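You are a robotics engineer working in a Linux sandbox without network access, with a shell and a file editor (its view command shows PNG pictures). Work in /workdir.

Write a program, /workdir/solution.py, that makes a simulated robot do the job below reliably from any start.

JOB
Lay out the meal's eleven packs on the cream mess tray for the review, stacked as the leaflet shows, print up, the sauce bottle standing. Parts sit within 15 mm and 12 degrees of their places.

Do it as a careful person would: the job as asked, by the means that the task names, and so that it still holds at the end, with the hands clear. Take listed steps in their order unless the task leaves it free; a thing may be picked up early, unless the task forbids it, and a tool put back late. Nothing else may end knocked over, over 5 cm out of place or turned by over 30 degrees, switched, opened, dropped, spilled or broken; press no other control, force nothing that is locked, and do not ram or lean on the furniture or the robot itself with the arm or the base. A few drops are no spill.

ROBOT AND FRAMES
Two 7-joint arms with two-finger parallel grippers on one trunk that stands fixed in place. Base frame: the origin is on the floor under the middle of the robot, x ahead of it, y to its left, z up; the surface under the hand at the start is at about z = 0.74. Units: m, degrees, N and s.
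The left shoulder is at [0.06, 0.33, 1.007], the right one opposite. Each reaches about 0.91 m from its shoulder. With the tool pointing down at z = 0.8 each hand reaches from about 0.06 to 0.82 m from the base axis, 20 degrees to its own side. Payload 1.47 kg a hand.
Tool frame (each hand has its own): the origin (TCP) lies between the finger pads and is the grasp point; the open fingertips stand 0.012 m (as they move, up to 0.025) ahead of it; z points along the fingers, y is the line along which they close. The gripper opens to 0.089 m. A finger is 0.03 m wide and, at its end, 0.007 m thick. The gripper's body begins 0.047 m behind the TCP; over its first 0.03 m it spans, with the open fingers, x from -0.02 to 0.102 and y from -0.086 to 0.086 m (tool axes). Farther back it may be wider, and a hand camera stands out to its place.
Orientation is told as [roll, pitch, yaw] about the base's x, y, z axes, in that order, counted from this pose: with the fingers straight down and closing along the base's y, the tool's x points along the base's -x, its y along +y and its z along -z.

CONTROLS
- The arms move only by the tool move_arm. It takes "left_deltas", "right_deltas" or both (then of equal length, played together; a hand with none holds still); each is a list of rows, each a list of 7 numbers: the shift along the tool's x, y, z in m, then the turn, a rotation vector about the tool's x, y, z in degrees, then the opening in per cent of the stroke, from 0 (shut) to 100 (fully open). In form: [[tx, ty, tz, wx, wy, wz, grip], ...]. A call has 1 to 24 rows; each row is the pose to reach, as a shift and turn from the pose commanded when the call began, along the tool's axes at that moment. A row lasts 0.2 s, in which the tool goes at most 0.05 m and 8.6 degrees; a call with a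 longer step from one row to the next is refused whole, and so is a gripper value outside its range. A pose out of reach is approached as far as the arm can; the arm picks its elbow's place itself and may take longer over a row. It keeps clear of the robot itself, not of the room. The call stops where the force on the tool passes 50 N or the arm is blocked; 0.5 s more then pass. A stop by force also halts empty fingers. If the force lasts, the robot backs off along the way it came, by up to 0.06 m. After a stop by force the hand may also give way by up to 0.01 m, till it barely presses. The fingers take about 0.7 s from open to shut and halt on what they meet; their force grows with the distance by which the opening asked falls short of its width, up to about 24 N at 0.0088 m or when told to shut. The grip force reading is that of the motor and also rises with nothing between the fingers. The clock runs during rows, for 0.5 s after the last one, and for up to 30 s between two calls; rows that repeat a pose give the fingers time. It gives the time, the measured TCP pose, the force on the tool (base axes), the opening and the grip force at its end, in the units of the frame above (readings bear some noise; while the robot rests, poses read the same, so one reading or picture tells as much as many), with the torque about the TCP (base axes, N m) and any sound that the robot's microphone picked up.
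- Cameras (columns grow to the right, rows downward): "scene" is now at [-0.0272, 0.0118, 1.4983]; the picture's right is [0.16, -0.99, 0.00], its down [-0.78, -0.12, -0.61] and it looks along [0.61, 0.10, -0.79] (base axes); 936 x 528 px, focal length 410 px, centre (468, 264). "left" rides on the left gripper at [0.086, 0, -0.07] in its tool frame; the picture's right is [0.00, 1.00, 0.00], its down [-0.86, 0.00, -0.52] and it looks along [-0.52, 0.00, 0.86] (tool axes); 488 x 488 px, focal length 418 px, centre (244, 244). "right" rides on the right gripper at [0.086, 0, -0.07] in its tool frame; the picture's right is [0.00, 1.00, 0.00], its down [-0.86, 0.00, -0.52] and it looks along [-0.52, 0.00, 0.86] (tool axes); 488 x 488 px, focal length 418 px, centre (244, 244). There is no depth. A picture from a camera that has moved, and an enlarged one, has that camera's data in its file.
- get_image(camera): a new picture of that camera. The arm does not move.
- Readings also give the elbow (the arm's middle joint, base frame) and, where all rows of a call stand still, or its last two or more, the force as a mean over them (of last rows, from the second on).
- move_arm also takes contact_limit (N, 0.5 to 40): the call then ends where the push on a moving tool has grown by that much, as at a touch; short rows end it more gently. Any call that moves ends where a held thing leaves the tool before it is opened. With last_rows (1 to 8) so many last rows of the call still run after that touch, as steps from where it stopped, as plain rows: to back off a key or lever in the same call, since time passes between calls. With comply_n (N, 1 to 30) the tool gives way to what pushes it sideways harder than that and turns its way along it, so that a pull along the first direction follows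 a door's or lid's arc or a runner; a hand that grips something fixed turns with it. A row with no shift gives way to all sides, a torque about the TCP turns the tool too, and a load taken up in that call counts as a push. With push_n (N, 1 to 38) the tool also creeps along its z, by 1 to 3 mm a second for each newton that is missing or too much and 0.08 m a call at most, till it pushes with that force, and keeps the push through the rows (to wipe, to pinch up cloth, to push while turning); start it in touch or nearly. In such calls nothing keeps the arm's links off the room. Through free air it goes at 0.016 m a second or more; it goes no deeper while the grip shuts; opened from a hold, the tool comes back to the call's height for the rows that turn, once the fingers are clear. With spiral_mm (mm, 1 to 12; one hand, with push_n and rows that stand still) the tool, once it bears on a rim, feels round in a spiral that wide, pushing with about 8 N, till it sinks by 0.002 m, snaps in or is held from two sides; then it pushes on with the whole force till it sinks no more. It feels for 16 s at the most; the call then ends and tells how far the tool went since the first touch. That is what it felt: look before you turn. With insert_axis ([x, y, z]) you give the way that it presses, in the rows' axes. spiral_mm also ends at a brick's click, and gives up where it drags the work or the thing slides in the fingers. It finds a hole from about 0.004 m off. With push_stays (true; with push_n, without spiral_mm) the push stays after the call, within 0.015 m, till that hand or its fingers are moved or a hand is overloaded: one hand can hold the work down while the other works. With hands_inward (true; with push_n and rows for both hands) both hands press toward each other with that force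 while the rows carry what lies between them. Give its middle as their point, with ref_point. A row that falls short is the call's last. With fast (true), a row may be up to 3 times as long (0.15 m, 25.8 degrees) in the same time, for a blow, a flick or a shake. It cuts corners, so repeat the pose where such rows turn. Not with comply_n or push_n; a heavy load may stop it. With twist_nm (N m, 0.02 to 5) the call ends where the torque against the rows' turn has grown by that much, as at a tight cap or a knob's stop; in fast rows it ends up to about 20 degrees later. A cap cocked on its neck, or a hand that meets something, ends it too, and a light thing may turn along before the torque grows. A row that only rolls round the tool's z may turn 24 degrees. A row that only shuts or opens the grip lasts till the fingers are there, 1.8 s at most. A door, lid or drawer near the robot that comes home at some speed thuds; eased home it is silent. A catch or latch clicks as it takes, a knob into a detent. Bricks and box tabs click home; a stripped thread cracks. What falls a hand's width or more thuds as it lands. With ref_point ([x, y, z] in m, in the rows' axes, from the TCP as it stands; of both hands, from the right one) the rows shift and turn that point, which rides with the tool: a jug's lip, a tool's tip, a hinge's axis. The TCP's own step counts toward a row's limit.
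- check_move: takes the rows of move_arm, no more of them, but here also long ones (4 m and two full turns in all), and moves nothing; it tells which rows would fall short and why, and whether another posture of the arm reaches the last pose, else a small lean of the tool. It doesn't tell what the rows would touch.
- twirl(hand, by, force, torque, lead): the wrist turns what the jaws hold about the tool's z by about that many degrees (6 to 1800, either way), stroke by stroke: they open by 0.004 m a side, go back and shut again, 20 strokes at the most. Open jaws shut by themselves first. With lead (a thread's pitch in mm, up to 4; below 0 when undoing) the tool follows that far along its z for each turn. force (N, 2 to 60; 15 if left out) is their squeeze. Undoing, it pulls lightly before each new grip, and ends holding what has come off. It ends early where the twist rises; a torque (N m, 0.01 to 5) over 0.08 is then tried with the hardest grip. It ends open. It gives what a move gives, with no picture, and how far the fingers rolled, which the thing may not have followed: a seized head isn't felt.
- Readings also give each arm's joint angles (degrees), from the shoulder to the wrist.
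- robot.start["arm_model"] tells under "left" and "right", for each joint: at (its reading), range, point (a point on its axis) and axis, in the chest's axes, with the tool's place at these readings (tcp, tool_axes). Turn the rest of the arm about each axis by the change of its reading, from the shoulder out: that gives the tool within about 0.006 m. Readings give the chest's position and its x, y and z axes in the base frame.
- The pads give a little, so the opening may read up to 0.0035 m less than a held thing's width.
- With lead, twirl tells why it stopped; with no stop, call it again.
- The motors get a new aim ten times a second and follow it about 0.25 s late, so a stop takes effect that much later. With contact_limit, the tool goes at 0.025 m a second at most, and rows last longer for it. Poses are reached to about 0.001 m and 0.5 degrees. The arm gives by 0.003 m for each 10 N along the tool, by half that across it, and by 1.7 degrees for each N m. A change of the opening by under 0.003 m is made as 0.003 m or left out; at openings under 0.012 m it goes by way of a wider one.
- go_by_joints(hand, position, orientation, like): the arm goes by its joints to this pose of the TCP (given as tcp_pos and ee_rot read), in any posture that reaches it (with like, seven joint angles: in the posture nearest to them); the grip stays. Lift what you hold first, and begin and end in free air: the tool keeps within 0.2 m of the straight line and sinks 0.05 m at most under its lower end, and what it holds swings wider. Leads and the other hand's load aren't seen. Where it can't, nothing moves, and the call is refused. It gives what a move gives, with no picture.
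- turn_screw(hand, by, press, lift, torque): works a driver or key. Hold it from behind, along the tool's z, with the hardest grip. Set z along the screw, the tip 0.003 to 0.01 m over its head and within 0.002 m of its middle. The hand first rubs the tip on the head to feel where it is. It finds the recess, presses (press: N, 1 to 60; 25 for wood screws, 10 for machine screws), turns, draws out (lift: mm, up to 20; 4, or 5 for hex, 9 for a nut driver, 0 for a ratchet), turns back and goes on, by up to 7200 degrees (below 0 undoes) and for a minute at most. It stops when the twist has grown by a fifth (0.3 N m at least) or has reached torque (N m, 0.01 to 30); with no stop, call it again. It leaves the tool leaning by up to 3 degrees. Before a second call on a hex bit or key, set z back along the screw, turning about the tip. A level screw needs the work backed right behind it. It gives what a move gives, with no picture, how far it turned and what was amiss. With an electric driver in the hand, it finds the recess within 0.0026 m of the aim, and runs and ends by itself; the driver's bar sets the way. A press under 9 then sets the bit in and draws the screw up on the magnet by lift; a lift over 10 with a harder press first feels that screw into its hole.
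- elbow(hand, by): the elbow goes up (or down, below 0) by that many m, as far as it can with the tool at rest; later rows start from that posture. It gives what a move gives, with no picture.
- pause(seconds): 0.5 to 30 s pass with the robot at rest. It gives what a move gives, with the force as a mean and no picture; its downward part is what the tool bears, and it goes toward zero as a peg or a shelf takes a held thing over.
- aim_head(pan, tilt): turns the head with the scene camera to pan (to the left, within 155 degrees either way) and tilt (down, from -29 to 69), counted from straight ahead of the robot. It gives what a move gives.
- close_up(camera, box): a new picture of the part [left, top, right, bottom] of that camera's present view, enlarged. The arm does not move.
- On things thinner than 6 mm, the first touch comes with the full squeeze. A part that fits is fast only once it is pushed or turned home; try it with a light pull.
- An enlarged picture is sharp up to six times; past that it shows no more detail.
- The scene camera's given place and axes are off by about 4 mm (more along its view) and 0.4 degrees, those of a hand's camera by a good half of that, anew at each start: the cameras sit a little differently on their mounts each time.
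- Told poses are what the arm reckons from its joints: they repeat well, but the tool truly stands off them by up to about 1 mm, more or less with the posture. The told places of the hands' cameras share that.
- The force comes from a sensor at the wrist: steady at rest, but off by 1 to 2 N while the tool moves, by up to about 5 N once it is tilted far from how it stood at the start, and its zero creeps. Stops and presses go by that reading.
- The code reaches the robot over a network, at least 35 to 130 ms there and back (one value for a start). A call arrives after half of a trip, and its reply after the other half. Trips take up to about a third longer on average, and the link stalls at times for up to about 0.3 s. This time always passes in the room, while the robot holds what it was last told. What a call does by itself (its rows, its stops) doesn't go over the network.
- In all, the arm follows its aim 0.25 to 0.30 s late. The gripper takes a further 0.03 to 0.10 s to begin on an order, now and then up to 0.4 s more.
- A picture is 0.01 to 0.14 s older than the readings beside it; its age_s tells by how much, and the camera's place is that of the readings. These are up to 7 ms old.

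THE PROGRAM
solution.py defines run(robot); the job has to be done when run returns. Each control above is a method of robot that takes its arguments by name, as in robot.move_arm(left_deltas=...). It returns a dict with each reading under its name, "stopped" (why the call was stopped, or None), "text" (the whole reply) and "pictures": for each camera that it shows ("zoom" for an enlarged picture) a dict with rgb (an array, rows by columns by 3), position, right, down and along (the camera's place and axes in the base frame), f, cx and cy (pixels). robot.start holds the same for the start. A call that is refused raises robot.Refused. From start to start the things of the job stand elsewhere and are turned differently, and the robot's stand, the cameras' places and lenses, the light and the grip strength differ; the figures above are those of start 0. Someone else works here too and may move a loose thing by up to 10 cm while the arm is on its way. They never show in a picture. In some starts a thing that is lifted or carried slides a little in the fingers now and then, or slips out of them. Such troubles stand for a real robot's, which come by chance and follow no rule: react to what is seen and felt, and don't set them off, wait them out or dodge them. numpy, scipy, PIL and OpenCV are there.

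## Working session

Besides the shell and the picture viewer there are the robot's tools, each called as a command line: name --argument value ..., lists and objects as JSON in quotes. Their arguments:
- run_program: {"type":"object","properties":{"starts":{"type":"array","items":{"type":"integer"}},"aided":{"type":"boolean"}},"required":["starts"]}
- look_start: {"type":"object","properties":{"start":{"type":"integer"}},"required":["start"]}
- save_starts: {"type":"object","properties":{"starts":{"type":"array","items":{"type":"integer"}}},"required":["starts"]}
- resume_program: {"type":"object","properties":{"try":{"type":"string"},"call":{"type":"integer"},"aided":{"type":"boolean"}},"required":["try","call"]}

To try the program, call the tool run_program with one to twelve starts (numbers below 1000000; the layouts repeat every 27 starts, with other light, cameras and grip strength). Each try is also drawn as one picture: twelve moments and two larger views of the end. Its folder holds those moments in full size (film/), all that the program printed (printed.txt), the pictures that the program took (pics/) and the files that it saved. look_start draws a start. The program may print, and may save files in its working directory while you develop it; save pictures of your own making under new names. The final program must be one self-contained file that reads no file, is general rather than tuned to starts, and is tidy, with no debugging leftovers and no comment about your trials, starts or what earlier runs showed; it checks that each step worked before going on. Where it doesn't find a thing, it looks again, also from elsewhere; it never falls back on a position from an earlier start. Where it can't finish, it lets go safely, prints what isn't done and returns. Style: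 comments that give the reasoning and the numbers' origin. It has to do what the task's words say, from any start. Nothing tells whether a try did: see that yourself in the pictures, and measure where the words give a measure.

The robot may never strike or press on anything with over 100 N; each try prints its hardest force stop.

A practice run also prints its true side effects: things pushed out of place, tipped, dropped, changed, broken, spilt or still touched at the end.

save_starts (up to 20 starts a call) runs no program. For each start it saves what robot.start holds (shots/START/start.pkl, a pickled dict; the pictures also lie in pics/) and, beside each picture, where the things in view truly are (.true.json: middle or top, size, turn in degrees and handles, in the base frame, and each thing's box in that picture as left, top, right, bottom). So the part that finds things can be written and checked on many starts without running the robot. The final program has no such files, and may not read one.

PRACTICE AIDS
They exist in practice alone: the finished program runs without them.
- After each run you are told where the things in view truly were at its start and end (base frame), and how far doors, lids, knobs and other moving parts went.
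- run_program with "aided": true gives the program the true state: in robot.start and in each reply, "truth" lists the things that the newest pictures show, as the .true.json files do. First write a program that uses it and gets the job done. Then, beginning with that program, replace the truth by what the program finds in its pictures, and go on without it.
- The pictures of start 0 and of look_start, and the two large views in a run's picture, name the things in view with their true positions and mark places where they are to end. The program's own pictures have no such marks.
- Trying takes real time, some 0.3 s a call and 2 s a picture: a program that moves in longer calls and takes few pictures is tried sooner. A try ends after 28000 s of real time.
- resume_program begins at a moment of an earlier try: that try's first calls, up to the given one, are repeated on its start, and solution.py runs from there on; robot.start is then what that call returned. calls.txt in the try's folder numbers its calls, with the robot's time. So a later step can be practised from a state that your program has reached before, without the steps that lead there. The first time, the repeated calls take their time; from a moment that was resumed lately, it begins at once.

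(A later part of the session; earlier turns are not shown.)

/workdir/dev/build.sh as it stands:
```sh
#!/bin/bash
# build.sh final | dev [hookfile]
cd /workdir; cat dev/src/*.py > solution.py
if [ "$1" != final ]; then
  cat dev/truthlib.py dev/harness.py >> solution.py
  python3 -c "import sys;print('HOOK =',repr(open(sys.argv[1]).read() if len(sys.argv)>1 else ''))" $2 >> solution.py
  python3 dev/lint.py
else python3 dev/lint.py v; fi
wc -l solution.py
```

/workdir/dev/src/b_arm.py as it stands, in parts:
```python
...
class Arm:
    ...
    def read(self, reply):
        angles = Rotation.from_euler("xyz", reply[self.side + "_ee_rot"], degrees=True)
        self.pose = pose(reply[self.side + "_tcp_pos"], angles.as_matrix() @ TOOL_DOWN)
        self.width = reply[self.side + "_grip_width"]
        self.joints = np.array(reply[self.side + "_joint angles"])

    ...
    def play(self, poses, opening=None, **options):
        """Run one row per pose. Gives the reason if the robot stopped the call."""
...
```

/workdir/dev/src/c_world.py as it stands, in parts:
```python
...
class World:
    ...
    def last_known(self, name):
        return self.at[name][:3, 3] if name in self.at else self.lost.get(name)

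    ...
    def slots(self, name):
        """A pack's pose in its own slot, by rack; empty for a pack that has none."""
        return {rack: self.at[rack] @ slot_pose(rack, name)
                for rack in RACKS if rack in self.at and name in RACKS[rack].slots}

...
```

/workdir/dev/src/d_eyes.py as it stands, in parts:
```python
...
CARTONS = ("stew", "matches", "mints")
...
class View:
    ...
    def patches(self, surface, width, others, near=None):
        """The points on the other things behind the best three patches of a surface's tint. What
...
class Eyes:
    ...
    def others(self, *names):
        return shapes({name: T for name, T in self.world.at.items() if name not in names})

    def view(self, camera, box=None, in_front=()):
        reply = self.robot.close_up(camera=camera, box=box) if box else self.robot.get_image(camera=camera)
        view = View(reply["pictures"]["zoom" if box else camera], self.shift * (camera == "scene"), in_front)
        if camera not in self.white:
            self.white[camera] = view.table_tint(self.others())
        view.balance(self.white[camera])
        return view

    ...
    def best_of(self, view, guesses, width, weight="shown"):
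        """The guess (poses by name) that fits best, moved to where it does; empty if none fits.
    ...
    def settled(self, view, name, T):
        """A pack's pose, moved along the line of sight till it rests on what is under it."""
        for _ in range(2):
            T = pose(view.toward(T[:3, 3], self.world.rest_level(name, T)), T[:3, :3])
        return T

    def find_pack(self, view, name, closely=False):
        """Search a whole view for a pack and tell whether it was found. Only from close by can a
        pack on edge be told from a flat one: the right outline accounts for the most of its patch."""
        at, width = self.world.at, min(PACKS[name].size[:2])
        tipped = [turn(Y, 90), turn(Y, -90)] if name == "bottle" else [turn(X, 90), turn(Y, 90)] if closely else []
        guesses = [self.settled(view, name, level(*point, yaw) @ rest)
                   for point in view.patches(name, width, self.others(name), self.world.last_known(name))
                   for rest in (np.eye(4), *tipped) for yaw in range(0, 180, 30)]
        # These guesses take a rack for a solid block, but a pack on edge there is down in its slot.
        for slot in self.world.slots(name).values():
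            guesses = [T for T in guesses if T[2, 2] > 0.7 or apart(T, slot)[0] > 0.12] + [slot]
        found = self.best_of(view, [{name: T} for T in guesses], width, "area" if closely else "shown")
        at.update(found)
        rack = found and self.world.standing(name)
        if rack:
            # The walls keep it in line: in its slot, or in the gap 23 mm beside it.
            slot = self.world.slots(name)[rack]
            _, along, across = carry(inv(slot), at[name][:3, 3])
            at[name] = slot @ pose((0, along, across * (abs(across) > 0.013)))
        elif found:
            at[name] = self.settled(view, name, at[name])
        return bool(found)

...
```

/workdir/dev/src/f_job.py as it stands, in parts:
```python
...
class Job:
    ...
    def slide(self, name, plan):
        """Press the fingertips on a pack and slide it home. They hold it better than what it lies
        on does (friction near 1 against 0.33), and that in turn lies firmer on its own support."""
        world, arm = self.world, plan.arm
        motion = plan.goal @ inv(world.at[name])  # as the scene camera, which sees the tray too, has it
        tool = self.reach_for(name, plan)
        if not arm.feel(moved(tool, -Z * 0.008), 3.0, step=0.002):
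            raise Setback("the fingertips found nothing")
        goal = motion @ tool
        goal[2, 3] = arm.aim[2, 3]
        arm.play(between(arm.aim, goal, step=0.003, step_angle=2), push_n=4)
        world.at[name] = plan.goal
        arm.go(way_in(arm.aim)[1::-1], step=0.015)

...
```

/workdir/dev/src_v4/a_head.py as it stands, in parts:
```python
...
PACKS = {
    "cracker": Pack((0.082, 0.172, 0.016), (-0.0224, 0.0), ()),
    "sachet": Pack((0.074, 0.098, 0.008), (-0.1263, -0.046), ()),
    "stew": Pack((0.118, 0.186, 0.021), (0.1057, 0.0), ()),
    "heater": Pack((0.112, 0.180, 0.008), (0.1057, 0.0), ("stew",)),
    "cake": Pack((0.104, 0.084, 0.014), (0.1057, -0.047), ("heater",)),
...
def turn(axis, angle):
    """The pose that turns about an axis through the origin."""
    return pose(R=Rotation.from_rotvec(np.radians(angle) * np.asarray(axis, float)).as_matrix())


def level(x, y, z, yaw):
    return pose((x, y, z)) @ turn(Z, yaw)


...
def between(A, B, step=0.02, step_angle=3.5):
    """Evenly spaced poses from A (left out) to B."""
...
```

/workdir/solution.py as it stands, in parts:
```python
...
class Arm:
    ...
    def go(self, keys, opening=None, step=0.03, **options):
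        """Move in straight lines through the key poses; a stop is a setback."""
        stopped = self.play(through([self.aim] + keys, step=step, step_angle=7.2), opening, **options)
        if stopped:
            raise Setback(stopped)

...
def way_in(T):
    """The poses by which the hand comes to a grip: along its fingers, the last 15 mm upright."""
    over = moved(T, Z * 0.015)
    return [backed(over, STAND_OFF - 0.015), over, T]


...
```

```bash
cd /workdir/dev; sed -n 170,232p src/d_eyes.py; cat harness.py; cat hook_slip.py; cat t_judge.py; ls ../runs | tail -30
```

```text
    def rays(self, pixels):
        return np.float32(self.camera[:3, :3] @ np.c_[(pixels + 0.5 - self.centre) / self.f, np.ones(len(pixels))].T)

    def behind(self, pixels, others):
        """The rays through pixels, how far they run among the other things and how well those fit."""
        rays = self.rays(pixels)
        depth, surfaces = cast(self.camera[:3, 3], rays, self.fixed + others)
        return rays, depth, surfaces, self.like[surfaces, pixels[:, 1], pixels[:, 0]]

    def fit(self, at, others, steps=STEPS):
        """Shift and turn things as one to where they explain the picture best. Rays are cast at
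        them among the others, so whatever hides them or lies behind them is allowed for."""
        first = next(iter(at.values()))
        start = T = level(*first[:3, 3], twist_of(first))
        is_round = "bottle" in at and first[2, 2] > 0.9
        parts = shapes({name: inv(start) @ thing for name, thing in at.items()})
        bounds = np.concatenate([carry(part, corners(size)) for _, part, size in parts])
        middle, extent = (bounds.max(0) + bounds.min(0)) / 2, np.ptp(bounds, axis=0)
        for stage in filter(len, (steps[:2], steps[2:])):
            scatter = SCATTER[:1000] if stage[0] > 0.003 else SCATTER
            pixels = self.pixels(carry(T, middle + scatter * (extent + 5 * stage[0] * (X + Y))))
            pixels = pixels[self.within(pixels)].astype(int)
            rays, depth, behind, rival = self.behind(pixels, others)
            gains = self.like[:, pixels[:, 1], pixels[:, 0]] - rival

            def rate(poses):
                own, surfaces = cast(self.camera[:3, 3], rays, [(s, poses @ part, size) for s, part, size in parts])
                return np.where(own < depth, np.take_along_axis(gains, surfaces, 0), 0).sum(1), own

            T = climb(lambda poses: rate(poses)[0], T, stage, np.inf if is_round else extent[:2].max() / 2)
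        (total,), (own,) = rate(T[None])
        seen, whole = (own < depth).sum(), np.isfinite(own).sum() * len(scatter) / max(len(pixels), 1)
        beside = np.isinf(own) & (behind != SURFACES.index("other"))
        bounded = -gains[SURFACES.index(parts[0][0]), beside].sum() / max(beside.sum(), 1)
        shown = seen / max(whole, 1)
        area = shown * cv2.contourArea(cv2.convexHull(np.float32(self.pixels(carry(T, bounds)))))
        return Sighting(total / max(seen, 1), bounded, shown, area, T @ inv(start))

    def ink(self, T, size):
        """How much fine drawing there is on a box's z face; None if that is turned away. Only the
        middle counts, since a pouch has highlights round its pillow."""
        face = T @ pose(Z * size[2] / 2)
        if unit(self.camera[:3, 3] - face[:3, 3]) @ face[:3, 2] < 0.35:
            return None
        grid = np.mgrid[-0.22:0.22:32j, -0.22:0.22:32j, :1].reshape(3, -1).T * size
        light = self.sample(self.light, face[None], grid).reshape(32, 32)
        return np.std(light - cv2.GaussianBlur(light, (0, 0), 2))

    def table_tint(self, others):
        pixels = self.pixels((0.6, 0, TABLE) + SCATTER * (0.5, 1.0, 0))
        pixels = pixels[self.within(pixels)].astype(int)
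        bare = cast(self.camera[:3, 3], self.rays(pixels), self.fixed + others)[1] == SURFACES.index("table")
        return np.median(self.tint[pixels[bare, 1], pixels[bare, 0]], axis=0)

    def patches(self, surface, width, others, near=None):
        """The points on the other things behind the best three patches of a surface's tint. What
        is dropped or shoved stays within 0.3 m; farther off, a like tint is that of something else."""
        grid = np.mgrid[1:self.light.shape[0]:4, 1:self.light.shape[1]:4]
        pixels = grid.reshape(2, -1)[::-1].T
        rays, depth, surfaces, rival = self.behind(pixels, others)
        points = self.camera[:3, 3] + (rays * np.minimum(depth, 9)).T
        in_reach = (surfaces != SURFACES.index("other")) & (np.abs(points[:, :2] - (0.65, 0)) < (0.45, 0.7)).all(1)

# ======================= development harness (not part of the solution) =======================
import pickle, time, traceback
class Tap:
    """Counts calls, keeps the truth that came with each picture."""
    def __init__(s, robot):
        s.r = robot; s.start = robot.start; s.Refused = robot.Refused; s.n = 0; s.truth = None; s.shots = []; s.tag = ''; s.time = 0
        s.log = open('log.txt', 'w'); s.world = None; s.spent = {}; s.t0 = time.time(); s.last = robot.start
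    def __getattr__(s, k):
        def call(**kw):
            s.n += 1
            t0 = time.time()
            try: o = getattr(s.r, k)(**kw)
            except s.Refused as e: s.note(f'  REFUSED {k} {str(e)[:100]}'); raise
            s.spent[k] = s.spent.get(k, 0) + time.time() - t0; s.time = o.get('time', s.time)
            if o.get('pictures'):
                s.truth = o.get('truth')
                for c, p in o['pictures'].items():
                    s.shots.append(dict(n=s.n, cam=c, of=kw.get('camera'), tag=s.tag, truth=s.truth, at=dict(s.world.at), shift=s.job.eyes.shift.copy(), white=dict(s.job.eyes.white),
                                        hands={h: (s.last[h + '_tcp_pos'], s.last[h + '_ee_rot'], s.last[h + '_grip_width']) for h in ('left', 'right')}))
            if k == 'go_by_joints':
                s.last = o; h = kw['hand']; s.note(f"  swing {h[0]} -> {o[h + '_tcp_pos']} {o[h + '_ee_rot']} w{o[h + '_grip_width']} j {[round(v) for v in o[h + '_joint angles']]} off {np.abs(np.subtract(o[h + '_joint angles'], kw['like'])).max():.0f} {o['stopped'] or ''}")
            if k == 'move_arm':
                s.last = o; h = 'left' if 'left_deltas' in kw else 'right'
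                s.note(f"  move {h[0]} {len(kw[h + '_deltas'])} {({a: b for a, b in kw.items() if 'deltas' not in a} or '')} -> {o[h + '_tcp_pos']} {o[h + '_ee_rot']} F{o[h + '_force']} w{o[h + '_grip_width']} j {[round(v) for v in o[h + '_joint angles']]} {o['stopped'] or ''} {o.get('sound') or ''}")
            extra = [l for l in o['text'].split('\n') if 'sound' in l or 'heard' in l]
            if extra: s.note('    ' + ' '.join(extra)[:200])
            return o
        return call
    def note(s, t):
        s.log.write(f'{s.n} t{s.time} {t}\n'); s.log.flush()
def off_by(n, T, U):
    o = inv(T) @ U; tilt = np.degrees(np.arccos(np.clip(o[2, 2], -1, 1)))
    return np.linalg.norm(o[:3, 3]) * 1e3, tilt if n == 'bottle' else apart(T, U)[1] if n not in PACKS or abs(T[2, 2]) < .5 else max(tilt, abs(wrap(yaw_of(o), 180)))
def run(robot):
    tap = Tap(robot); job = Job(tap); tap.world = job.world; tap.job = job; brief = []; true = {}
    def wrapped(k):
        f = getattr(job, k)
        def g(name, plan, *a):
            tap.tag = k + ' ' + name
            tap.note(f'{k} {name} {plan.arm.side} cost {plan.cost:.1f} grip {plan.grip.cost:.1f} width {plan.grip.width:.3f}')
            brief.append(f'{name[:3]}:{k[:3]}')
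            try: return f(name, plan, *a)
            except Setback as e:
                tap.note(f'SETBACK {e}'); brief.append('!'); raise
        setattr(job, k, g)
    for k in ACTIONS: wrapped(k)
    def compare(names):
        if not tap.truth: return
        true.update(from_truth(tap.truth, true))
        for n in names:
            if n in true and n != 'leaflet':
                if n not in job.world.at: tap.note('LOST ' + n); brief.append('lost-' + n); continue
                d, a = off_by(n, true[n], job.world.at[n])
                if d > 12 or a > 7: tap.note('MISSEEN %s %.0f/%.0f' % (n, d, a)); brief.append('mis-%s%.0f/%.0f' % (n[:3], d, a))
    survey, closely = job.eyes.survey, job.eyes.look_closely
    def surveyed(*a, **k):
        r = survey(*a, **k); n = tap.tag.split()[-1] if tap.tag else None
        compare([n] if n else [*RACKS, 'tray', 'matches', 'mints', 'jam', 'bottle'])
        if n and n in job.world.at:
            o = inv(job.world.goal(n)) @ job.world.at[n]
            t = '(%.0f %.0f/%.0f)' % (*(o[:2, 3] * 1e3), job.world.error(n)[1]); u = ''
            if n in true:
                w = World(); w.at = true; o = inv(w.goal(n)) @ true[n]; u = ' true (%.0f %.0f %.0f/%.0f)' % (*(o[:3, 3] * 1e3), w.error(n)[1])
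            tap.note('RESULT ' + n + t + u)
            if not job.in_place(n, GOOD): brief.append(t)
        return r
    def looked(arm, name):
        r = closely(arm, name); compare([name]); return r
    job.eyes.survey, job.eyes.look_closely = surveyed, looked
    ident, gone, ink = job.eyes.identify, job.eyes.is_gone, View.ink
    def inked(v, T, size):
        r = ink(v, T, size); tap.note('INK %.0f %s' % (np.degrees(np.arccos(np.clip(T[2, 2], -1, 1))), r and round(float(r), 3))); return r
    def identified(view, name):
        before = job.world.at[name]; ident(view, name); T = job.world.at[name]; t = [t for t in tap.truth or [] if true_name(t) == name]
        tilt = np.degrees(np.arccos(np.clip(T[2, 2], -1, 1))); d = np.linalg.norm(T[:3, 3] - t[0]['centre']) * 1e3 if t else -1
        tap.note('IDENT %s %s tilt %.0f true %s off %.0f%s' % (name, T[:3, 3].round(3), tilt, t and t[0]['tilt'], d, ' NOT FOUND' * (T is before)))
        if tilt > 5 or d > 8 or T is before or (t and t[0]['tilt'] > 5): brief.append('id%.0f~%s/%.0f%s' % (tilt, t and round(t[0]['tilt']), d, '?' * (T is before)))
    def is_gone(arm, name):
        r = gone(arm, name)
        if r: brief.append('gone')
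        return r
    View.ink, job.eyes.identify, job.eyes.is_gone = inked, identified, is_gone
    exec(HOOK, dict(globals(), job=job, tap=tap, brief=brief))
    try: job.run()
    except Exception: print(traceback.format_exc()[-700:])
    tap.note('SPENT %s total %.0f' % ({k: round(v) for k, v in tap.spent.items()}, time.time() - tap.t0))
    pickle.dump(tap.shots, open('shots.pkl', 'wb'))
    line = ' '.join(brief); tap.note('BRIEF ' + line)
    for w in ('cra:lay', 'sac:lay', 'ste:lay', 'hea:lay', 'cak:lay', 'rai:lay', 'sun:lay', 'mat:set', 'min:set', 'jam:set', 'bot:set'): line = line.replace(w, w[:3])
    print(line)
ACTIONS = ('lay', 'set_down', 'slide')
# PHASES: per start (by index of left tcp hash) a dict name -> phase
rng = np.random.default_rng(int(abs(tap.start['left_tcp_pos'][0]) * 1e4) + SEED)
todo = {n: rng.choice(PHASES) for n in DROP}
for n in SKIP: job.tries[n] = 99
def maybe(arm, phase):
    name = tap.tag.split()[-1] if tap.tag else None
    if job.taken is None or todo.get(name) != phase: return
    del todo[name]
    w = min(STROKE, arm.width + .007); arm.set_opening(w)
    if phase in ('high', 'low'): arm.play([backed(arm.aim, .04)], w)
    arm.set_opening(0.); brief.append('DROP-' + phase); tap.note('DROP ' + phase)
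    raise Setback('x')
travel0, swing0, over0 = Arm.travel, Arm.swing, job.come_over
def travel(arm, *a):
    maybe(arm, 'lift'); return travel0(arm, *a)
def swing(arm, *a):
    maybe(arm, 'rise'); return swing0(arm, *a)
def over(name, arm, *a):
    maybe(arm, 'high'); over0(name, arm, *a); maybe(arm, 'low')
Arm.travel, Arm.swing, job.come_over = travel, swing, over
# judge aided runs by the last truth in shots.pkl
import sys,glob,pickle
from common import *
for d in sorted(sum([glob.glob('/workdir/runs/'+a) for a in sys.argv[1:]],[])):
    S=pickle.load(open(d+'/shots.pkl','rb')); at={}; raw={}
    for s in S:
        if s['truth']:
            at=from_truth(s['truth'],at); raw.update({true_name(t):t for t in s['truth']})
    w=World(); w.at=at
    P=[n for n in PACKS if not w.standing(n)]; e={n:w.error(n) for n in P}; wd=max(e,key=lambda n:e[n][0]); wa=max(e,key=lambda n:e[n][1]); wt=max(P,key=lambda n:raw[n]['tilt'])
    print(d.split('/')[-1],'worst %s %.1f mm, %s %.1f deg, tilt %s %.0f'%(wd,e[wd][0]*1e3,wa,e[wa][1],wt,raw[wt]['tilt']))
022_start32
022_start33
022_start35
023_start135
023_start136
023_start137
023_start138
023_start139
023_start140
023_start141
023_start142
023_start143
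023_start144
023_start145
023_start146
024_start1
024_start141
024_start19
024_start28
024_start29
024_start5
024_start8
024_start9
025_start1
025_start141
025_start28
025_start29
025_start5
025_start8
025_start9
```

```bash
cd /workdir/runs; for s in 8 5 29; do echo == $s; grep -n -i "stew" 025_start$s/log.txt | cut -c1-220 | head -60; done
```

```text
== 8
92:82 t143.1 lay stew right cost 0.3 grip 0.0 width 0.021
107:96 t167.5 MISSEEN stew 33/90
108:96 t167.5 RESULT stew(-68 -327/81) true (-94 -334 56/90)
114:102 t178.2 IDENT stew [ 0.608 -0.388  0.809] tilt 90 true 90 off 6
115:102 t178.2 lay stew right cost 0.9 grip 0.8 width 0.021
134:123 t212.5 RESULT stew(5 -7/1) true (-1 -6 -0/0)
144:129 t223.5 IDENT stew [ 0.665 -0.088  0.836] tilt 90 true 0 off 100
145:129 t223.5 set_down stew right cost 4.2 grip 3.8 width 0.030
150:134 t233.6 MISSEEN stew 100/90
155:138 t238.8 RESULT stew(5 -6/0) true (-1 -6 -0/0)
165:144 t250.7 IDENT stew [ 0.65  -0.064  0.851] tilt 90 true 0 off 117
166:144 t250.7 set_down stew left cost 0.6 grip 0.6 width 0.021
171:149 t260.1 MISSEEN stew 115/90
175:151 t264.6 set_down stew left cost 1.4 grip 1.4 width 0.021
180:156 t272.5 MISSEEN stew 109/90
187:163 t283.0 RESULT stew(3 -6/1) true (-1 -6 -0/0)
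197:169 t293.5 IDENT stew [ 0.649 -0.065  0.851] tilt 90 true 0 off 117
198:169 t293.5 set_down stew left cost 0.6 grip 0.6 width 0.021
203:174 t303.0 MISSEEN stew 117/90
207:176 t307.0 set_down stew left cost 1.5 grip 1.4 width 0.021
212:181 t317.5 MISSEEN stew 117/90
216:184 t323.2 RESULT stew(4 -7/1) true (-1 -6 -0/0)
226:190 t335.6 IDENT stew [ 0.648 -0.072  0.851] tilt 90 true 0 off 119
227:190 t335.6 set_down stew left cost 0.6 grip 0.6 width 0.021
232:195 t344.6 MISSEEN stew 112/90
237:198 t350.8 set_down stew left cost 0.9 grip 0.6 width 0.021
241:202 t358.1 MISSEEN stew 109/90
249:210 t369.6 RESULT stew(4 -6/0) true (-2 -7 -0/0)
259:216 t381.9 IDENT stew [ 0.714 -0.059  0.754] tilt 0 true 0 off 2
== 5
139:167 t288.0 lay stew right cost 0.1 grip 0.0 width 0.021
159:187 t318.2 RESULT stew(53 3/0) true (44 5 11/1)
169:193 t330.4 IDENT stew [ 0.463 -0.008  0.768] tilt 0 true 11 off 6
170:193 t330.4 slide stew right cost 0.0 grip 0.0 width 0.078
180:204 t351.2 MISSEEN stew 18/1
181:204 t351.2 RESULT stew(46 1/2) true (36 3 11/1)
191:210 t362.6 IDENT stew [ 0.473 -0.005  0.754] tilt 0 true 10 off 11
192:210 t362.6 slide stew right cost 0.0 grip 0.0 width 0.078
196:214 t368.6 MISSEEN stew 14/4
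202:219 t377.8 RESULT stew(25 2/0) true (36 3 10/1)
212:225 t389.7 IDENT stew [ 0.407 -0.023  0.851] tilt 90 true 10 off 113
213:225 t389.7 set_down stew left cost 0.4 grip 0.4 width 0.021
218:230 t398.2 MISSEEN stew 110/90
223:233 t403.7 set_down stew left cost 0.4 grip 0.4 width 0.021
228:238 t411.5 MISSEEN stew 105/90
235:244 t422.2 RESULT stew(22 1/2) true (34 3 10/0)
245:250 t433.5 IDENT stew [ 0.409 -0.022  0.851] tilt 90 true 10 off 113
246:250 t433.5 set_down stew left cost 0.4 grip 0.4 width 0.021
251:255 t444.4 MISSEEN stew 106/90
256:258 t449.9 set_down stew left cost 0.5 grip 0.4 width 0.021
261:263 t459.2 MISSEEN stew 90/90
266:266 t466.2 set_down stew left cost 0.4 grip 0.4 width 0.021
271:271 t474.3 MISSEEN stew 92/90
279:278 t488.0 MISSEEN stew 18/0
280:278 t488.0 RESULT stew(12 2/0) true (34 3 10/0)
290:284 t499.0 IDENT stew [ 0.417 -0.031  0.851] tilt 90 true 10 off 110
291:284 t499.0 set_down stew left cost 0.4 grip 0.4 width 0.021
296:289 t509.9 MISSEEN stew 105/90
== 29
99:93 t169.1 lay stew right cost 0.1 grip 0.0 width 0.021
120:114 t202.1 LOST stew
135:127 t221.8 IDENT stew [ 0.404 -0.021  0.754] tilt 0 true 9 off 11
136:127 t221.8 slide stew right cost 0.0 grip 0.0 width 0.078
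140:131 t227.9 MISSEEN stew 13/1
147:138 t241.1 LOST stew
162:151 t262.2 IDENT stew [ 0.404 -0.02   0.754] tilt 0 true 9 off 11
163:151 t262.2 slide stew right cost 0.0 grip 0.0 width 0.078
167:155 t268.5 MISSEEN stew 12/1
174:162 t282.6 LOST stew
189:175 t303.1 IDENT stew [ 0.404 -0.019  0.754] tilt 0 true 9 off 11
190:175 t303.1 slide stew right cost 0.0 grip 0.0 width 0.078
194:179 t309.5 MISSEEN stew 13/1
201:186 t322.9 LOST stew
216:199 t344.2 IDENT stew [ 0.404 -0.021  0.754] tilt 0 true 9 off 11
217:199 t344.2 slide stew right cost 0.0 grip 0.0 width 0.078
221:203 t351.2 MISSEEN stew 14/2
228:210 t365.4 LOST stew
243:223 t385.5 IDENT stew [ 0.404 -0.022  0.754] tilt 0 true 9 off 11
244:223 t385.5 slide stew right cost 0.0 grip 0.0 width 0.078
248:227 t392.1 MISSEEN stew 13/1
255:234 t404.2 LOST stew
270:247 t427.2 IDENT stew [ 0.404 -0.021  0.754] tilt 0 true 9 off 11
271:247 t427.2 slide stew right cost 0.0 grip 0.0 width 0.078
281:258 t447.0 LOST stew
296:271 t468.6 IDENT stew [ 0.404 -0.019  0.754] tilt 0 true 9 off 11
297:271 t468.6 slide stew right cost 0.0 grip 0.0 width 0.078
301:275 t475.0 MISSEEN stew 12/1
308:282 t488.3 LOST stew
323:295 t508.6 IDENT stew [ 0.403 -0.02   0.754] tilt 0 true 9 off 11
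324:295 t508.6 slide stew right cost 0.0 grip 0.0 width 0.078
328:299 t514.7 MISSEEN stew 13/1
335:306 t529.0 LOST stew
350:319 t550.1 IDENT stew [ 0.403 -0.02   0.754] tilt 0 true 9 off 11
352:319 t550.1 BRIEF cra:lay DROP-rise ! (-182 -204/90) cra:lay sac:lay DROP-lift ! (-68 -112/90) sac:lay ste:lay DROP-low ! lost-stew id0~9/11 ste:sli mis-ste13/1 lost-stew id0~9/11 ste:sli mis-ste12/1 lost-stew id0~9/1
```

```bash
cd /workdir/dev; cat t_see.py; cat t_ident.py; cat common.py; ls ../runs/025_start8/pics | head -50; sed -n 118,150p ../runs/025_start29/log.txt | cut -c1-200
```

```text
"""t_see.py run n1 n2..: overlay of the program's belief after the picture of call n (next shot's 'at'), yellow; """
exec(open('/workdir/dev/common.py').read())
def view_of(s):
    pic=loadpic(s['file']); hand=s['cam'] in('left','right')
    v=View(pic,in_front=finger_shapes(fake_arm(s,s['cam']))) if hand else View(pic,s['shift'])
    return pic,v
if __name__=='__main__':
    d=glob.glob('/workdir/runs/'+sys.argv[1])[-1]; S=shots(d); ims=[]
    for n in map(int,sys.argv[2:]):
        i=min(range(len(S)),key=lambda i:abs(S[i]['n']-n)); s=S[i]; pic,v=view_of(s); print(s['n'],s['cam'],s['tag'])
        ims.append(overlay(pic,v,shapes(S[min(i+1,len(S)-1)]['at']),gamma=.8))
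    mosaic(ims,2 if len(ims)<5 else 3,'m',1 if len(ims)<5 else .7)
"""replay identify on recorded inspect pictures"""
exec(open('/workdir/dev/t_see.py').read().split("if __name__")[0])
import re
from multiprocessing import Pool
def work(d):
    S=shots(d); log=open(d+'/log.txt').read(); out=[]; k=0
    for m in re.finditer(r'^(\d+) t\S+ IDENT (\w+) .* tilt (\d+) true (\S+) off (\d+)',log,re.M):
        n,name=int(m[1]),m[2]
        if m[4]=='[]': continue
        s=[s for s in S if s['n']<=n and s['cam'] in('left','right')][-1]
        pic,v=view_of(s); v.balance(s['white'][s['cam']]); w=World(); w.at=dict(s['at']); e=Eyes(None,w); t0=time.time(); B=w.at[name]; e.identify(v,name)
        T=w.at[name]; tilt=np.degrees(np.arccos(np.clip(T[2,2],-1,1))); off=np.linalg.norm(T[:3,3]-s['true'][name][:3,3])*1e3; k+=1
        if abs(tilt-float(m[4]))>45 or off>max(8,int(m[5])+3) or T is B: out.append('%d %s %.0f~%s/%.0f%s %.0fs;'%(n,name,tilt,m[4],off,'?'*(T is B),time.time()-t0))
    return d[-11:],k,*out
if __name__=='__main__':
    for r in Pool(2).imap(work,sorted(sum([glob.glob('/workdir/runs/'+a) for a in sys.argv[1:]],[]))): print(*r,flush=True)
import pickle,time,sys,json,glob,os
for f in sorted(glob.glob('/workdir/dev/src/*.py')): exec(compile(open(f).read(),f,'exec'))
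exec(open('/workdir/dev/truthlib.py').read())
np.set_printoptions(precision=3,suppress=True,linewidth=170)
class Rb: pass
def layout(s):
    r=Rb(); r.start=pickle.load(open(f'/workdir/shots/{s}/start.pkl','rb'))
    T=[]
    for c in ['scene','left','right']: T+=json.load(open(f'/workdir/shots/{s}/pics/000_{c}.true.json'))['things']
    w=World(); w.at=from_truth(T); g=json.load(open('/workdir/dev/leaflets.json'))[str(s%27)]; w.at['leaflet']=level(g[0],g[1],TABLE,g[2])
    return r,w
def loadpic(p):
    d=json.load(open(p[:-4]+'.json')); d['rgb']=cv2.imread(p)[...,::-1].copy(); return d
def proj(pic,P):
    cam=pose(pic['position'],np.array([pic['right'],pic['down'],pic['along']]).T)
    l=(np.asarray(P)-cam[:3,3])@cam[:3,:3]; return np.array([pic['cx'],pic['cy']])+pic['f']*l[...,:2]/l[...,2:]
def rectify(pic,T,z,w,h,k=4000):
    """image of the plane z (in frame T), x to the right, y up"""
    xs=(np.arange(int(w*k))+.5)/k-w/2; ys=h/2-(np.arange(int(h*k))+.5)/k
    P=np.stack([*np.meshgrid(xs,ys),np.full((len(ys),len(xs)),z)],-1)
    uv=proj(pic,carry(T,P)).astype(np.float32)-.5
    return cv2.remap(pic['rgb'],uv[...,0],uv[...,1],cv2.INTER_CUBIC)[...,::-1].copy()
def shots(d):
    """pictures of a run with their truth: dicts with pic, at (true poses), tag, cam, hands"""
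    S=pickle.load(open(d+'/shots.pkl','rb')); F=[f for f in sorted(glob.glob(d+'/pics/*.png'),key=lambda f:int(os.path.basename(f).split('_')[0])) if not os.path.basename(f).startswith('000')]
    assert len(S)==len(F),(len(S),len(F))
    for s,f in zip(S,F):
        s['file']=f; s['true']=from_truth(s['truth'],s['at']) if s['truth'] else None; s['seen']={true_name(t) for t in s['truth'] or []}
    return S
def mosaic(ims,cols,name='m',fx=1):
    h=max(i.shape[0] for i in ims); w=max(i.shape[1] for i in ims)
    ims=[cv2.copyMakeBorder(i,0,h-i.shape[0],0,w-i.shape[1],0) for i in ims]; ims+=[ims[0]*0]*(-len(ims)%cols)
    m=np.vstack([np.hstack(ims[i:i+cols]) for i in range(0,len(ims),cols)])
    cv2.imwrite(f'/workdir/dev/v/{name}.png',cv2.resize(m,None,fx=fx,fy=fx,interpolation=cv2.INTER_AREA))
class FA: pass
def fake_arm(s,side):
    a=FA(); p,r,w=s['hands'][side]; a.pose=pose(p,Rotation.from_euler('xyz',r,degrees=True).as_matrix()@TOOL_DOWN); a.width=w; return a
def overlay(pic,v,parts,gamma=.7,col=(0,255,255),im=None):
    h,w=v.light.shape; px=np.mgrid[:h,:w].reshape(2,-1)[::-1].T
    lab=cast(v.camera[:3,3],v.rays(px),v.fixed+parts)[1].reshape(h,w)
    if im is None: im=np.uint8(255*(pic['rgb'][...,::-1]/255)**gamma).copy()
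    e=np.zeros((h,w),bool); e[1:]|=lab[1:]!=lab[:-1]; e[:,1:]|=lab[:,1:]!=lab[:,:-1]; im[e]=col; return im
000_left.json
000_left.png
000_right.json
000_right.png
000_scene.json
000_scene.png
009_scene.json
009_scene.png
010_zoom.json
010_zoom.png
014_left.json
014_left.png
019_right.json
019_right.png
025_left.json
025_left.png
036_zoom.json
036_zoom.png
046_zoom.json
046_zoom.png
051_right.json
051_right.png
059_left.json
059_left.png
072_zoom.json
072_zoom.png
077_left.json
077_left.png
088_zoom.json
088_zoom.png
097_zoom.json
097_zoom.png
102_right.json
102_right.png
109_right.json
109_right.png
121_zoom.json
121_zoom.png
125_right.json
125_right.png
131_right.json
131_right.png
144_zoom.json
144_zoom.png
152_zoom.json
152_zoom.png
156_right.json
156_right.png
164_right.json
164_right.png
112 t199.7   swing r -> [0.5107, -0.3344, 1.0227] [-20.1, -9.8, -138.2] w0.0 j [-5, 13, 1, 90, 7, 98, -45] off 1 
113 t202.1   swing r -> [0.3215, -0.5599, 1.0394] [0.0, 0.0, 160.0] w0.0 j [-40, -26, -2, 130, -1, 76, -21] off 2 
114 t202.1 LOST stew
116 t205.3   swing r -> [0.4627, -0.3314, 1.0398] [3.0, 15.1, -169.5] w0.0 j [1, -27, -1, 135, -1, 56, -10] off 1 
117 t207.7   swing r -> [0.3966, -0.0424, 1.0557] [-0.2, 31.3, -139.4] w0.0 j [42, -29, -1, 142, 0, 36, 0] off 1 
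119 t209.6   swing r -> [0.4614, -0.3345, 1.0399] [3.1, 15.3, -169.2] w0.0 j [0, -27, 0, 136, 0, 56, -11] off 0 
120 t212.0   swing r -> [0.3201, -0.5601, 1.0403] [-0.1, 0.1, 159.9] w0.0 j [-40, -26, -2, 130, -1, 76, -21] off 2 
121 t213.8   move r 2  -> [0.3205, -0.5596, 1.0402] [-0.1, 0.1, 159.9] F[0.0, -0.1, -0.2] w0.0889 j [-40, -26, -2, 130, 0, 76, -21]  
122 t214.8   move l 2  -> [0.3202, 0.5599, 1.04] [0.0, 0.0, -160.0] F[-0.1, -0.3, 0.4] w0.0889 j [-40, -26, -1, 130, 0, 76, -21]  
123 t216.6   swing l -> [0.478, 0.3117, 0.954] [-4.2, 20.9, 166.0] w0.0889 j [3, -22, 0, 149, 0, 32, -10] off 0 
124 t218.2   swing l -> [0.3493, 0.0287, 0.9173] [0.1, 42.9, 134.2] w0.0889 j [46, -19, 1, 169, 0, -12, 0] off 1 
126 t220.1   swing l -> [0.4782, 0.3136, 0.9545] [-4.3, 21.5, 166.1] w0.0889 j [3, -23, 0, 149, 0, 31, -11] off 0 
127 t221.8   swing l -> [0.3198, 0.56, 1.0401] [0.2, 0.1, -159.9] w0.0889 j [-40, -26, -1, 130, 0, 76, -21] off 1 
127 t221.8 INK 0 0.175
127 t221.8 INK 180 None
127 t221.8 INK 0 0.175
127 t221.8 INK 180 None
127 t221.8 IDENT stew [ 0.404 -0.021  0.754] tilt 0 true 9 off 11
127 t221.8 slide stew right cost 0.0 grip 0.0 width 0.078
128 t223.7   move r 2  -> [0.3207, -0.5598, 1.0404] [-0.1, 0.1, 159.9] F[0.0, -0.2, 0.1] w0.0775 j [-40, -26, -2, 130, 0, 76, -21]  
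129 t226.3   swing r -> [0.4796, -0.3293, 0.9492] [0.0, 0.0, -169.2] w0.0775 j [0, -8, 0, 129, 0, 59, -11] off 1 
130 t227.9   swing r -> [0.4034, -0.0212, 0.8401] [0.1, 0.0, -137.7] w0.0775 j [39, 9, 3, 129, -1, 42, 0] off 3 
131 t227.9 MISSEEN stew 13/1
132 t231.6   move r 4 {'contact_limit': 4} -> [0.4002, -0.0149, 0.7956] [0.0, 0.2, -138.3] F[0.3, 0.2, 0.8] w0.0775 j [40, 15, 3, 130, -1, 35, 2]  
133 t232.5   move r 12 {'contact_limit': 3.0} -> [0.4001, -0.0147, 0.7955] [0.1, 0.1, -138.3] F[0.3, -0.3, 1.0] w0.0779 j [40, 15, 3, 130, -1, 35, 2] stopped in row 2 (right hand): the force on the to
134 t235.6   move r 12 {'push_n': 4} -> [0.368, -0.0236, 0.79] [0.0, 0.0, -137.7] F[1.1, 0.2, 1.7] w0.0779 j [41, 11, 4, 136, -1, 32, 4]  
135 t237.0   move r 4  -> [0.3684, -0.0229, 0.8497] [-0.2, 0.0, -137.7] F[0.3, -0.1, 0.0] w0.0775 j [40, 4, 5, 134, 0, 42, 3]  
136 t238.7   swing r -> [0.4646, -0.3213, 0.9492] [0.4, -0.3, -168.9] w0.0775 j [-1, -11, 2, 132, 0, 60, -10] off 0 
137 t241.1   swing r -> [0.321, -0.5603, 1.0395] [-0.2, 0.1, 160.1] w0.0775 j [-40, -26, -2, 130, 0, 76, -21] off 2 
138 t241.1 LOST stew
140 t245.5   swing r -> [0.4351, -0.3215, 1.0417] [2.9, 15.2, -167.7] w0.0775 j [2, -33, 0, 139, 0, 58, -10] off 0 
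141 t247.2   swing r -> [0.3437, -0.056, 1.055] [0.4, 31.0, -135.8] w0.0775 j [43, -40, 1, 149, 0, 40, 0] off 1 
143 t249.9   swing r -> [0.4356, -0.3208, 1.0419] [2.9, 15.3, -167.7] w0.0775 j [1, -33, 0, 139, 0, 58, -11] off 0 
```

```bash
cd /workdir/dev; OMP_NUM_THREADS=1 python3 t_see.py 025_start8 127 142 && cp v/m.png v/a.png;  OMP_NUM_THREADS=1 python3 t_see.py 025_start29 114 125 131 138; ls ../runs/025_start29/ ../runs/025_start29/film
```

```text
127 right lay stew
142 right set_down stew
114 zoom lay stew
125 left lay stew
131 right slide stew
138 zoom slide stew
../runs/025_start29/:
calls.txt
film
film.png
log.txt
pics
printed.txt
shots.pkl
solution.py

../runs/025_start29/film:
00_0s.png
01_25s.png
02_60s.png
03_84s.png
04_127s.png
05_158s.png
06_215s.png
07_257s.png
08_342s.png
09_406s.png
10_518s.png
11_550s.png
```

View /workdir/dev/v/a.png

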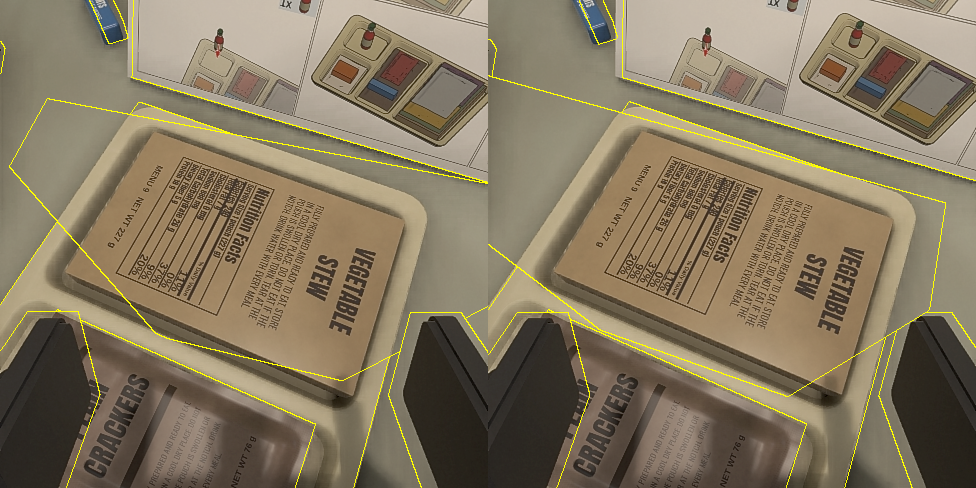

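View /workdir/dev/v/m.png

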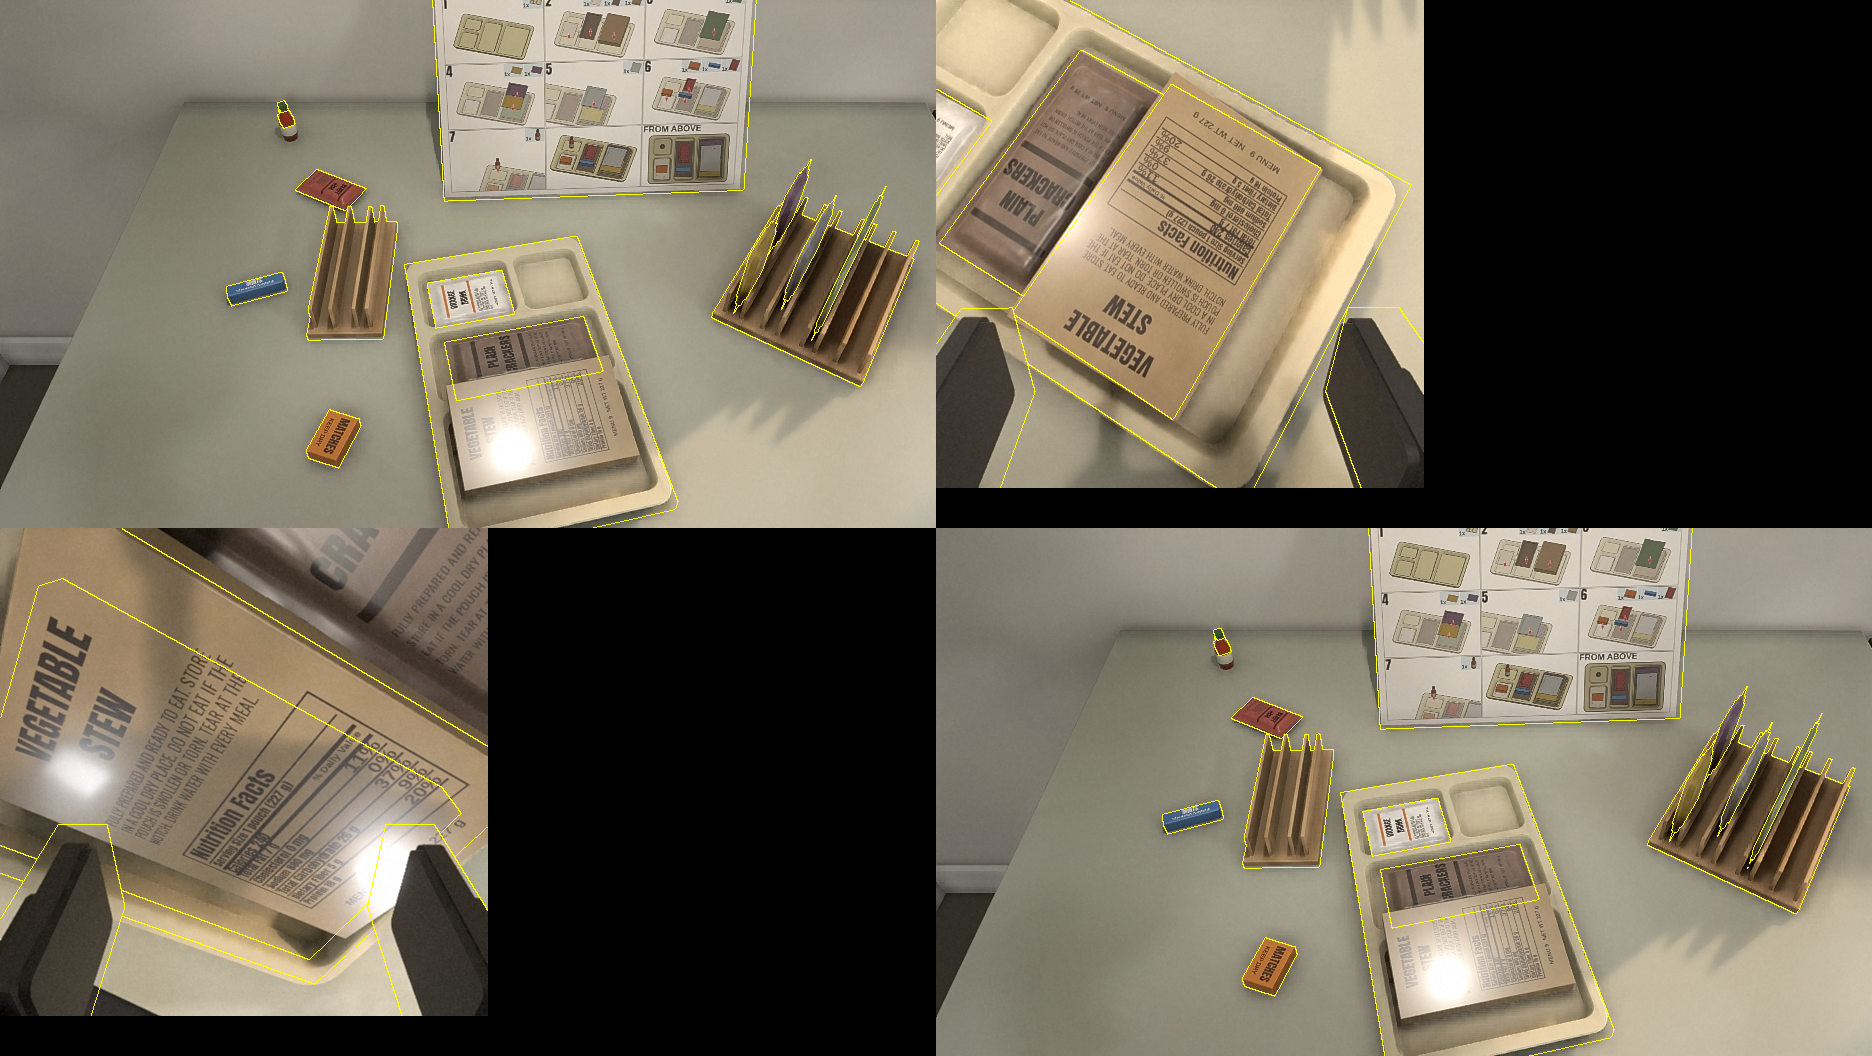

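```bash
cd /workdir/dev; cp -r src src_v5; python3 - <<'E'
import re
p='src/d_eyes.py'; s=open(p).read()
old=s[s.index('    def find_pack(self'):s.index('        found = self.best_of(view, [{name: T} for T in guesses]')]
new='''    def find_pack(self, view, name, closely=False):
        """Search a whole view for a pack and tell whether it was found. Only from close by can a
        pack on edge be told from a flat one: the right outline accounts for the most of its patch.
        The thin packs stand on edge nowhere but in their racks."""
        at, width = self.world.at, min(PACKS[name].size[:2])
        tipped = [turn(X, 90), turn(Y, 90)] if closely and PACKS[name].size[2] > width / 4 else []
        if name == "bottle":
            tipped = [turn(Y, 90), turn(Y, -90)]
        guesses = [self.settled(view, name, level(*point, yaw) @ rest)
                   for point in view.patches(name, width, self.others(name), self.world.last_known(name))
                   for rest in (np.eye(4), *tipped) for yaw in range(0, 180, 30)]
        guesses += self.world.slots(name).values()
'''
s=s.replace(old,new); open(p,'w').write(s)
p='src/f_job.py'; s=open(p).read()
old='''        arm.play(between(arm.aim, goal, step=0.003, step_angle=2), push_n=4)
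'''
new='''        # The push gets a second to build up. Food dents from 7 N on; the heavy carton needs more.
        arm.play([arm.aim] * 5 + between(arm.aim, goal, step=0.003, step_angle=2), push_n=9 if name in CARTONS else 4)
'''
assert old in s; s=s.replace(old,new); open(p,'w').write(s)
E
export OMP_NUM_THREADS=1; time python3 t_ident.py '021_*' '022_*' '025_*'; grep -n "slide" ../runs/02[0-5]*/log.txt | grep -v BRIEF | cut -c1-120 | head -40
```

```text
/021_start1 10
021_start19 11 194 mints 90~180/2 0s;
021_start28 8
/021_start5 10
/021_start8 12
/021_start9 12
022_start29 20 279 cake 180~90/48 0s;
022_start31 14 119 sachet 0~11/53 1s; 133 sachet 90~11/46 0s;
022_start32 15
022_start33 13 260 raisins 0~26/18 0s;
022_start35 12
/025_start1 13
25_start141 14
025_start28 11
025_start29 11
/025_start5 6
/025_start8 15
/025_start9 19 325 sundries 0~60/24 1s; 340 sundries 0~60/22 1s; 355 sundries 0~60/24 1s; 370 sundries 0~60/24 1s; 389 sundries 0~60/21 0s; 404 sundries 0~60/25 0s; 420 sundries 0~60/24 0s;
../runs/020_start102/log.txt:95:104 t183.9 slide cake right cost 0.0 grip 0.0 width 0.044
../runs/020_start102/log.txt:120:130 t230.8 slide raisins right cost 0.0 grip 0.0 width 0.044
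../runs/020_start102/log.txt:145:156 t278.2 slide sundries right cost 0.0 grip 0.0 width 0.056
../runs/020_start103/log.txt:50:54 t98.7 slide sachet left cost 0.0 grip 0.0 width 0.034
../runs/020_start103/log.txt:151:160 t289.6 slide sundries left cost 0.0 grip 0.0 width 0.056
../runs/020_start104/log.txt:43:49 t92.7 slide sachet left cost 0.3 grip 0.3 width 0.034
../runs/020_start104/log.txt:106:115 t210.3 slide cake left cost 0.0 grip 0.0 width 0.044
../runs/020_start104/log.txt:131:141 t258.1 slide raisins left cost 0.0 grip 0.0 width 0.044
../runs/020_start104/log.txt:156:167 t305.5 slide sundries left cost 0.0 grip 0.0 width 0.056
../runs/020_start105/log.txt:87:95 t186.3 slide heater left cost 0.3 grip 0.3 width 0.072
../runs/020_start105/log.txt:116:125 t240.1 slide cake left cost 0.9 grip 0.3 width 0.044
../runs/020_start105/log.txt:162:173 t328.9 slide sundries left cost 0.3 grip 0.3 width 0.056
../runs/020_start106/log.txt:26:30 t58.3 slide cracker right cost 0.3 grip 0.3 width 0.042
../runs/020_start106/log.txt:52:57 t101.8 slide sachet left cost 0.0 grip 0.0 width 0.034
../runs/020_start106/log.txt:111:119 t202.5 slide cake right cost 0.0 grip 0.0 width 0.044
../runs/020_start107/log.txt:94:103 t185.3 slide cake right cost 0.0 grip 0.0 width 0.044
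../runs/020_start107/log.txt:119:129 t234.7 slide raisins right cost 0.0 grip 0.0 width 0.044
../runs/020_start121/log.txt:98:107 t190.7 slide cake right cost 0.0 grip 0.0 width 0.044
../runs/020_start97/log.txt:140:151 t289.9 slide sundries right cost 0.3 grip 0.3 width 0.056
../runs/020_start98/log.txt:82:87 t150.7 slide heater right cost 0.0 grip 0.0 width 0.072
../runs/020_start98/log.txt:108:114 t201.2 slide cake right cost 0.0 grip 0.0 width 0.044
../runs/020_start98/log.txt:134:141 t247.2 slide raisins right cost 0.3 grip 0.3 width 0.044
../runs/020_start98/log.txt:160:168 t296.4 slide sundries right cost 0.0 grip 0.0 width 0.056
../runs/020_start99/log.txt:32:37 t68.8 slide cracker left cost 0.0 grip 0.0 width 0.042
../runs/020_start99/log.txt:62:68 t122.5 slide sachet right cost 0.0 grip 0.0 width 0.034
../runs/021_start19/log.txt:50:56 t99.1 slide sachet right cost 0.3 grip 0.3 width 0.034
../runs/021_start8/log.txt:34:35 t66.9 slide cracker right cost 0.0 grip 0.0 width 0.042
../runs/022_start29/log.txt:230:201 t335.7 slide heater right cost 0.0 grip 0.0 width 0.072
../runs/022_start31/log.txt:208:172 t304.4 slide heater right cost 0.0 grip 0.0 width 0.072
../runs/022_start31/log.txt:314:260 t461.5 slide cake right cost 0.0 grip 0.0 width 0.044
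../runs/022_start31/log.txt:333:275 t490.3 slide cake right cost 0.0 grip 0.0 width 0.044
../runs/022_start35/log.txt:64:60 t102.2 slide cracker right cost 0.0 grip 0.0 width 0.042
../runs/022_start35/log.txt:175:161 t275.7 slide heater right cost 0.3 grip 0.3 width 0.072
../runs/023_start135/log.txt:100:109 t187.8 slide cake right cost 0.0 grip 0.0 width 0.044
../runs/023_start135/log.txt:127:137 t236.5 slide raisins right cost 0.0 grip 0.0 width 0.044
../runs/023_start135/log.txt:153:164 t285.1 slide sundries right cost 0.0 grip 0.0 width 0.056
../runs/023_start136/log.txt:102:110 t203.3 slide cake right cost 0.0 grip 0.0 width 0.044
../runs/023_start136/log.txt:128:137 t255.7 slide raisins right cost 0.0 grip 0.0 width 0.044
../runs/023_start136/log.txt:155:165 t308.5 slide sundries right cost 0.0 grip 0.0 width 0.056
../runs/023_start137/log.txt:119:128 t238.7 slide raisins left cost 0.0 grip 0.0 width 0.044
real	0m56.066s
user	1m44.264s
sys	0m1.689s
```

```bash
cd /workdir/dev; python3 - <<'E'
p='src/f_job.py'; s=open(p).read()
old=s[s.index("        # The push gets a second"):s.index("        world.at[name] = plan.goal\n        arm.go(way_in(arm.aim)[1::-1], step=0.015)")]
new='''        # Soft food dents from 7 N on; the stew's carton, which weighs 2.3 N, needs the firmer push.
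        arm.play(between(arm.aim, goal, step=0.003, step_angle=2), push_n=9 if name in CARTONS else 4)
'''
s=s.replace(old,new); open(p,'w').write(s)
E
diff -r src src_v5; grep -o "^HOOK = .\{0,260\}" ../runs/025_start29/solution.py; (echo "DROP=['stew']; SKIP=['cracker','sachet','cake','raisins','sundries','matches','mints','jam','bottle'][2:]; PHASES=['low']; SEED=0"; cat hook_slip.py) > /tmp/h.py; ./build.sh dev /tmp/h.py
```

```text
diff -r src/d_eyes.py src_v5/d_eyes.py
380,381c380
<         pack on edge be told from a flat one: the right outline accounts for the most of its patch.
<         The thin packs stand on edge nowhere but in their racks."""
---
>         pack on edge be told from a flat one: the right outline accounts for the most of its patch."""
383,385c382
<         tipped = [turn(X, 90), turn(Y, 90)] if closely and PACKS[name].size[2] > width / 4 else []
<         if name == "bottle":
<             tipped = [turn(Y, 90), turn(Y, -90)]
---
>         tipped = [turn(Y, 90), turn(Y, -90)] if name == "bottle" else [turn(X, 90), turn(Y, 90)] if closely else []
389c386,388
<         guesses += self.world.slots(name).values()
---
>         # These guesses take a rack for a solid block, but a pack on edge there is down in its slot.
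>         for slot in self.world.slots(name).values():
>             guesses = [T for T in guesses if T[2, 2] > 0.7 or apart(T, slot)[0] > 0.12] + [slot]
diff -r src/f_job.py src_v5/f_job.py
201,202c201
<         # Soft food dents from 7 N on; the stew's carton, which weighs 2.3 N, needs the firmer push.
<         arm.play(between(arm.aim, goal, step=0.003, step_angle=2), push_n=9 if name in CARTONS else 4)
---
>         arm.play(between(arm.aim, goal, step=0.003, step_angle=2), push_n=4)
HOOK = "DROP=['cracker','sachet','stew','heater','cake','raisins','sundries']; SKIP=['matches','mints','jam','bottle']; PHASES=['lift','lift','rise','high','low']; SEED=0\n# PHASES: per start (by index of left tcp hash) a dict name -> phase\nrng = np.random.default_r
1637 solution.py
```

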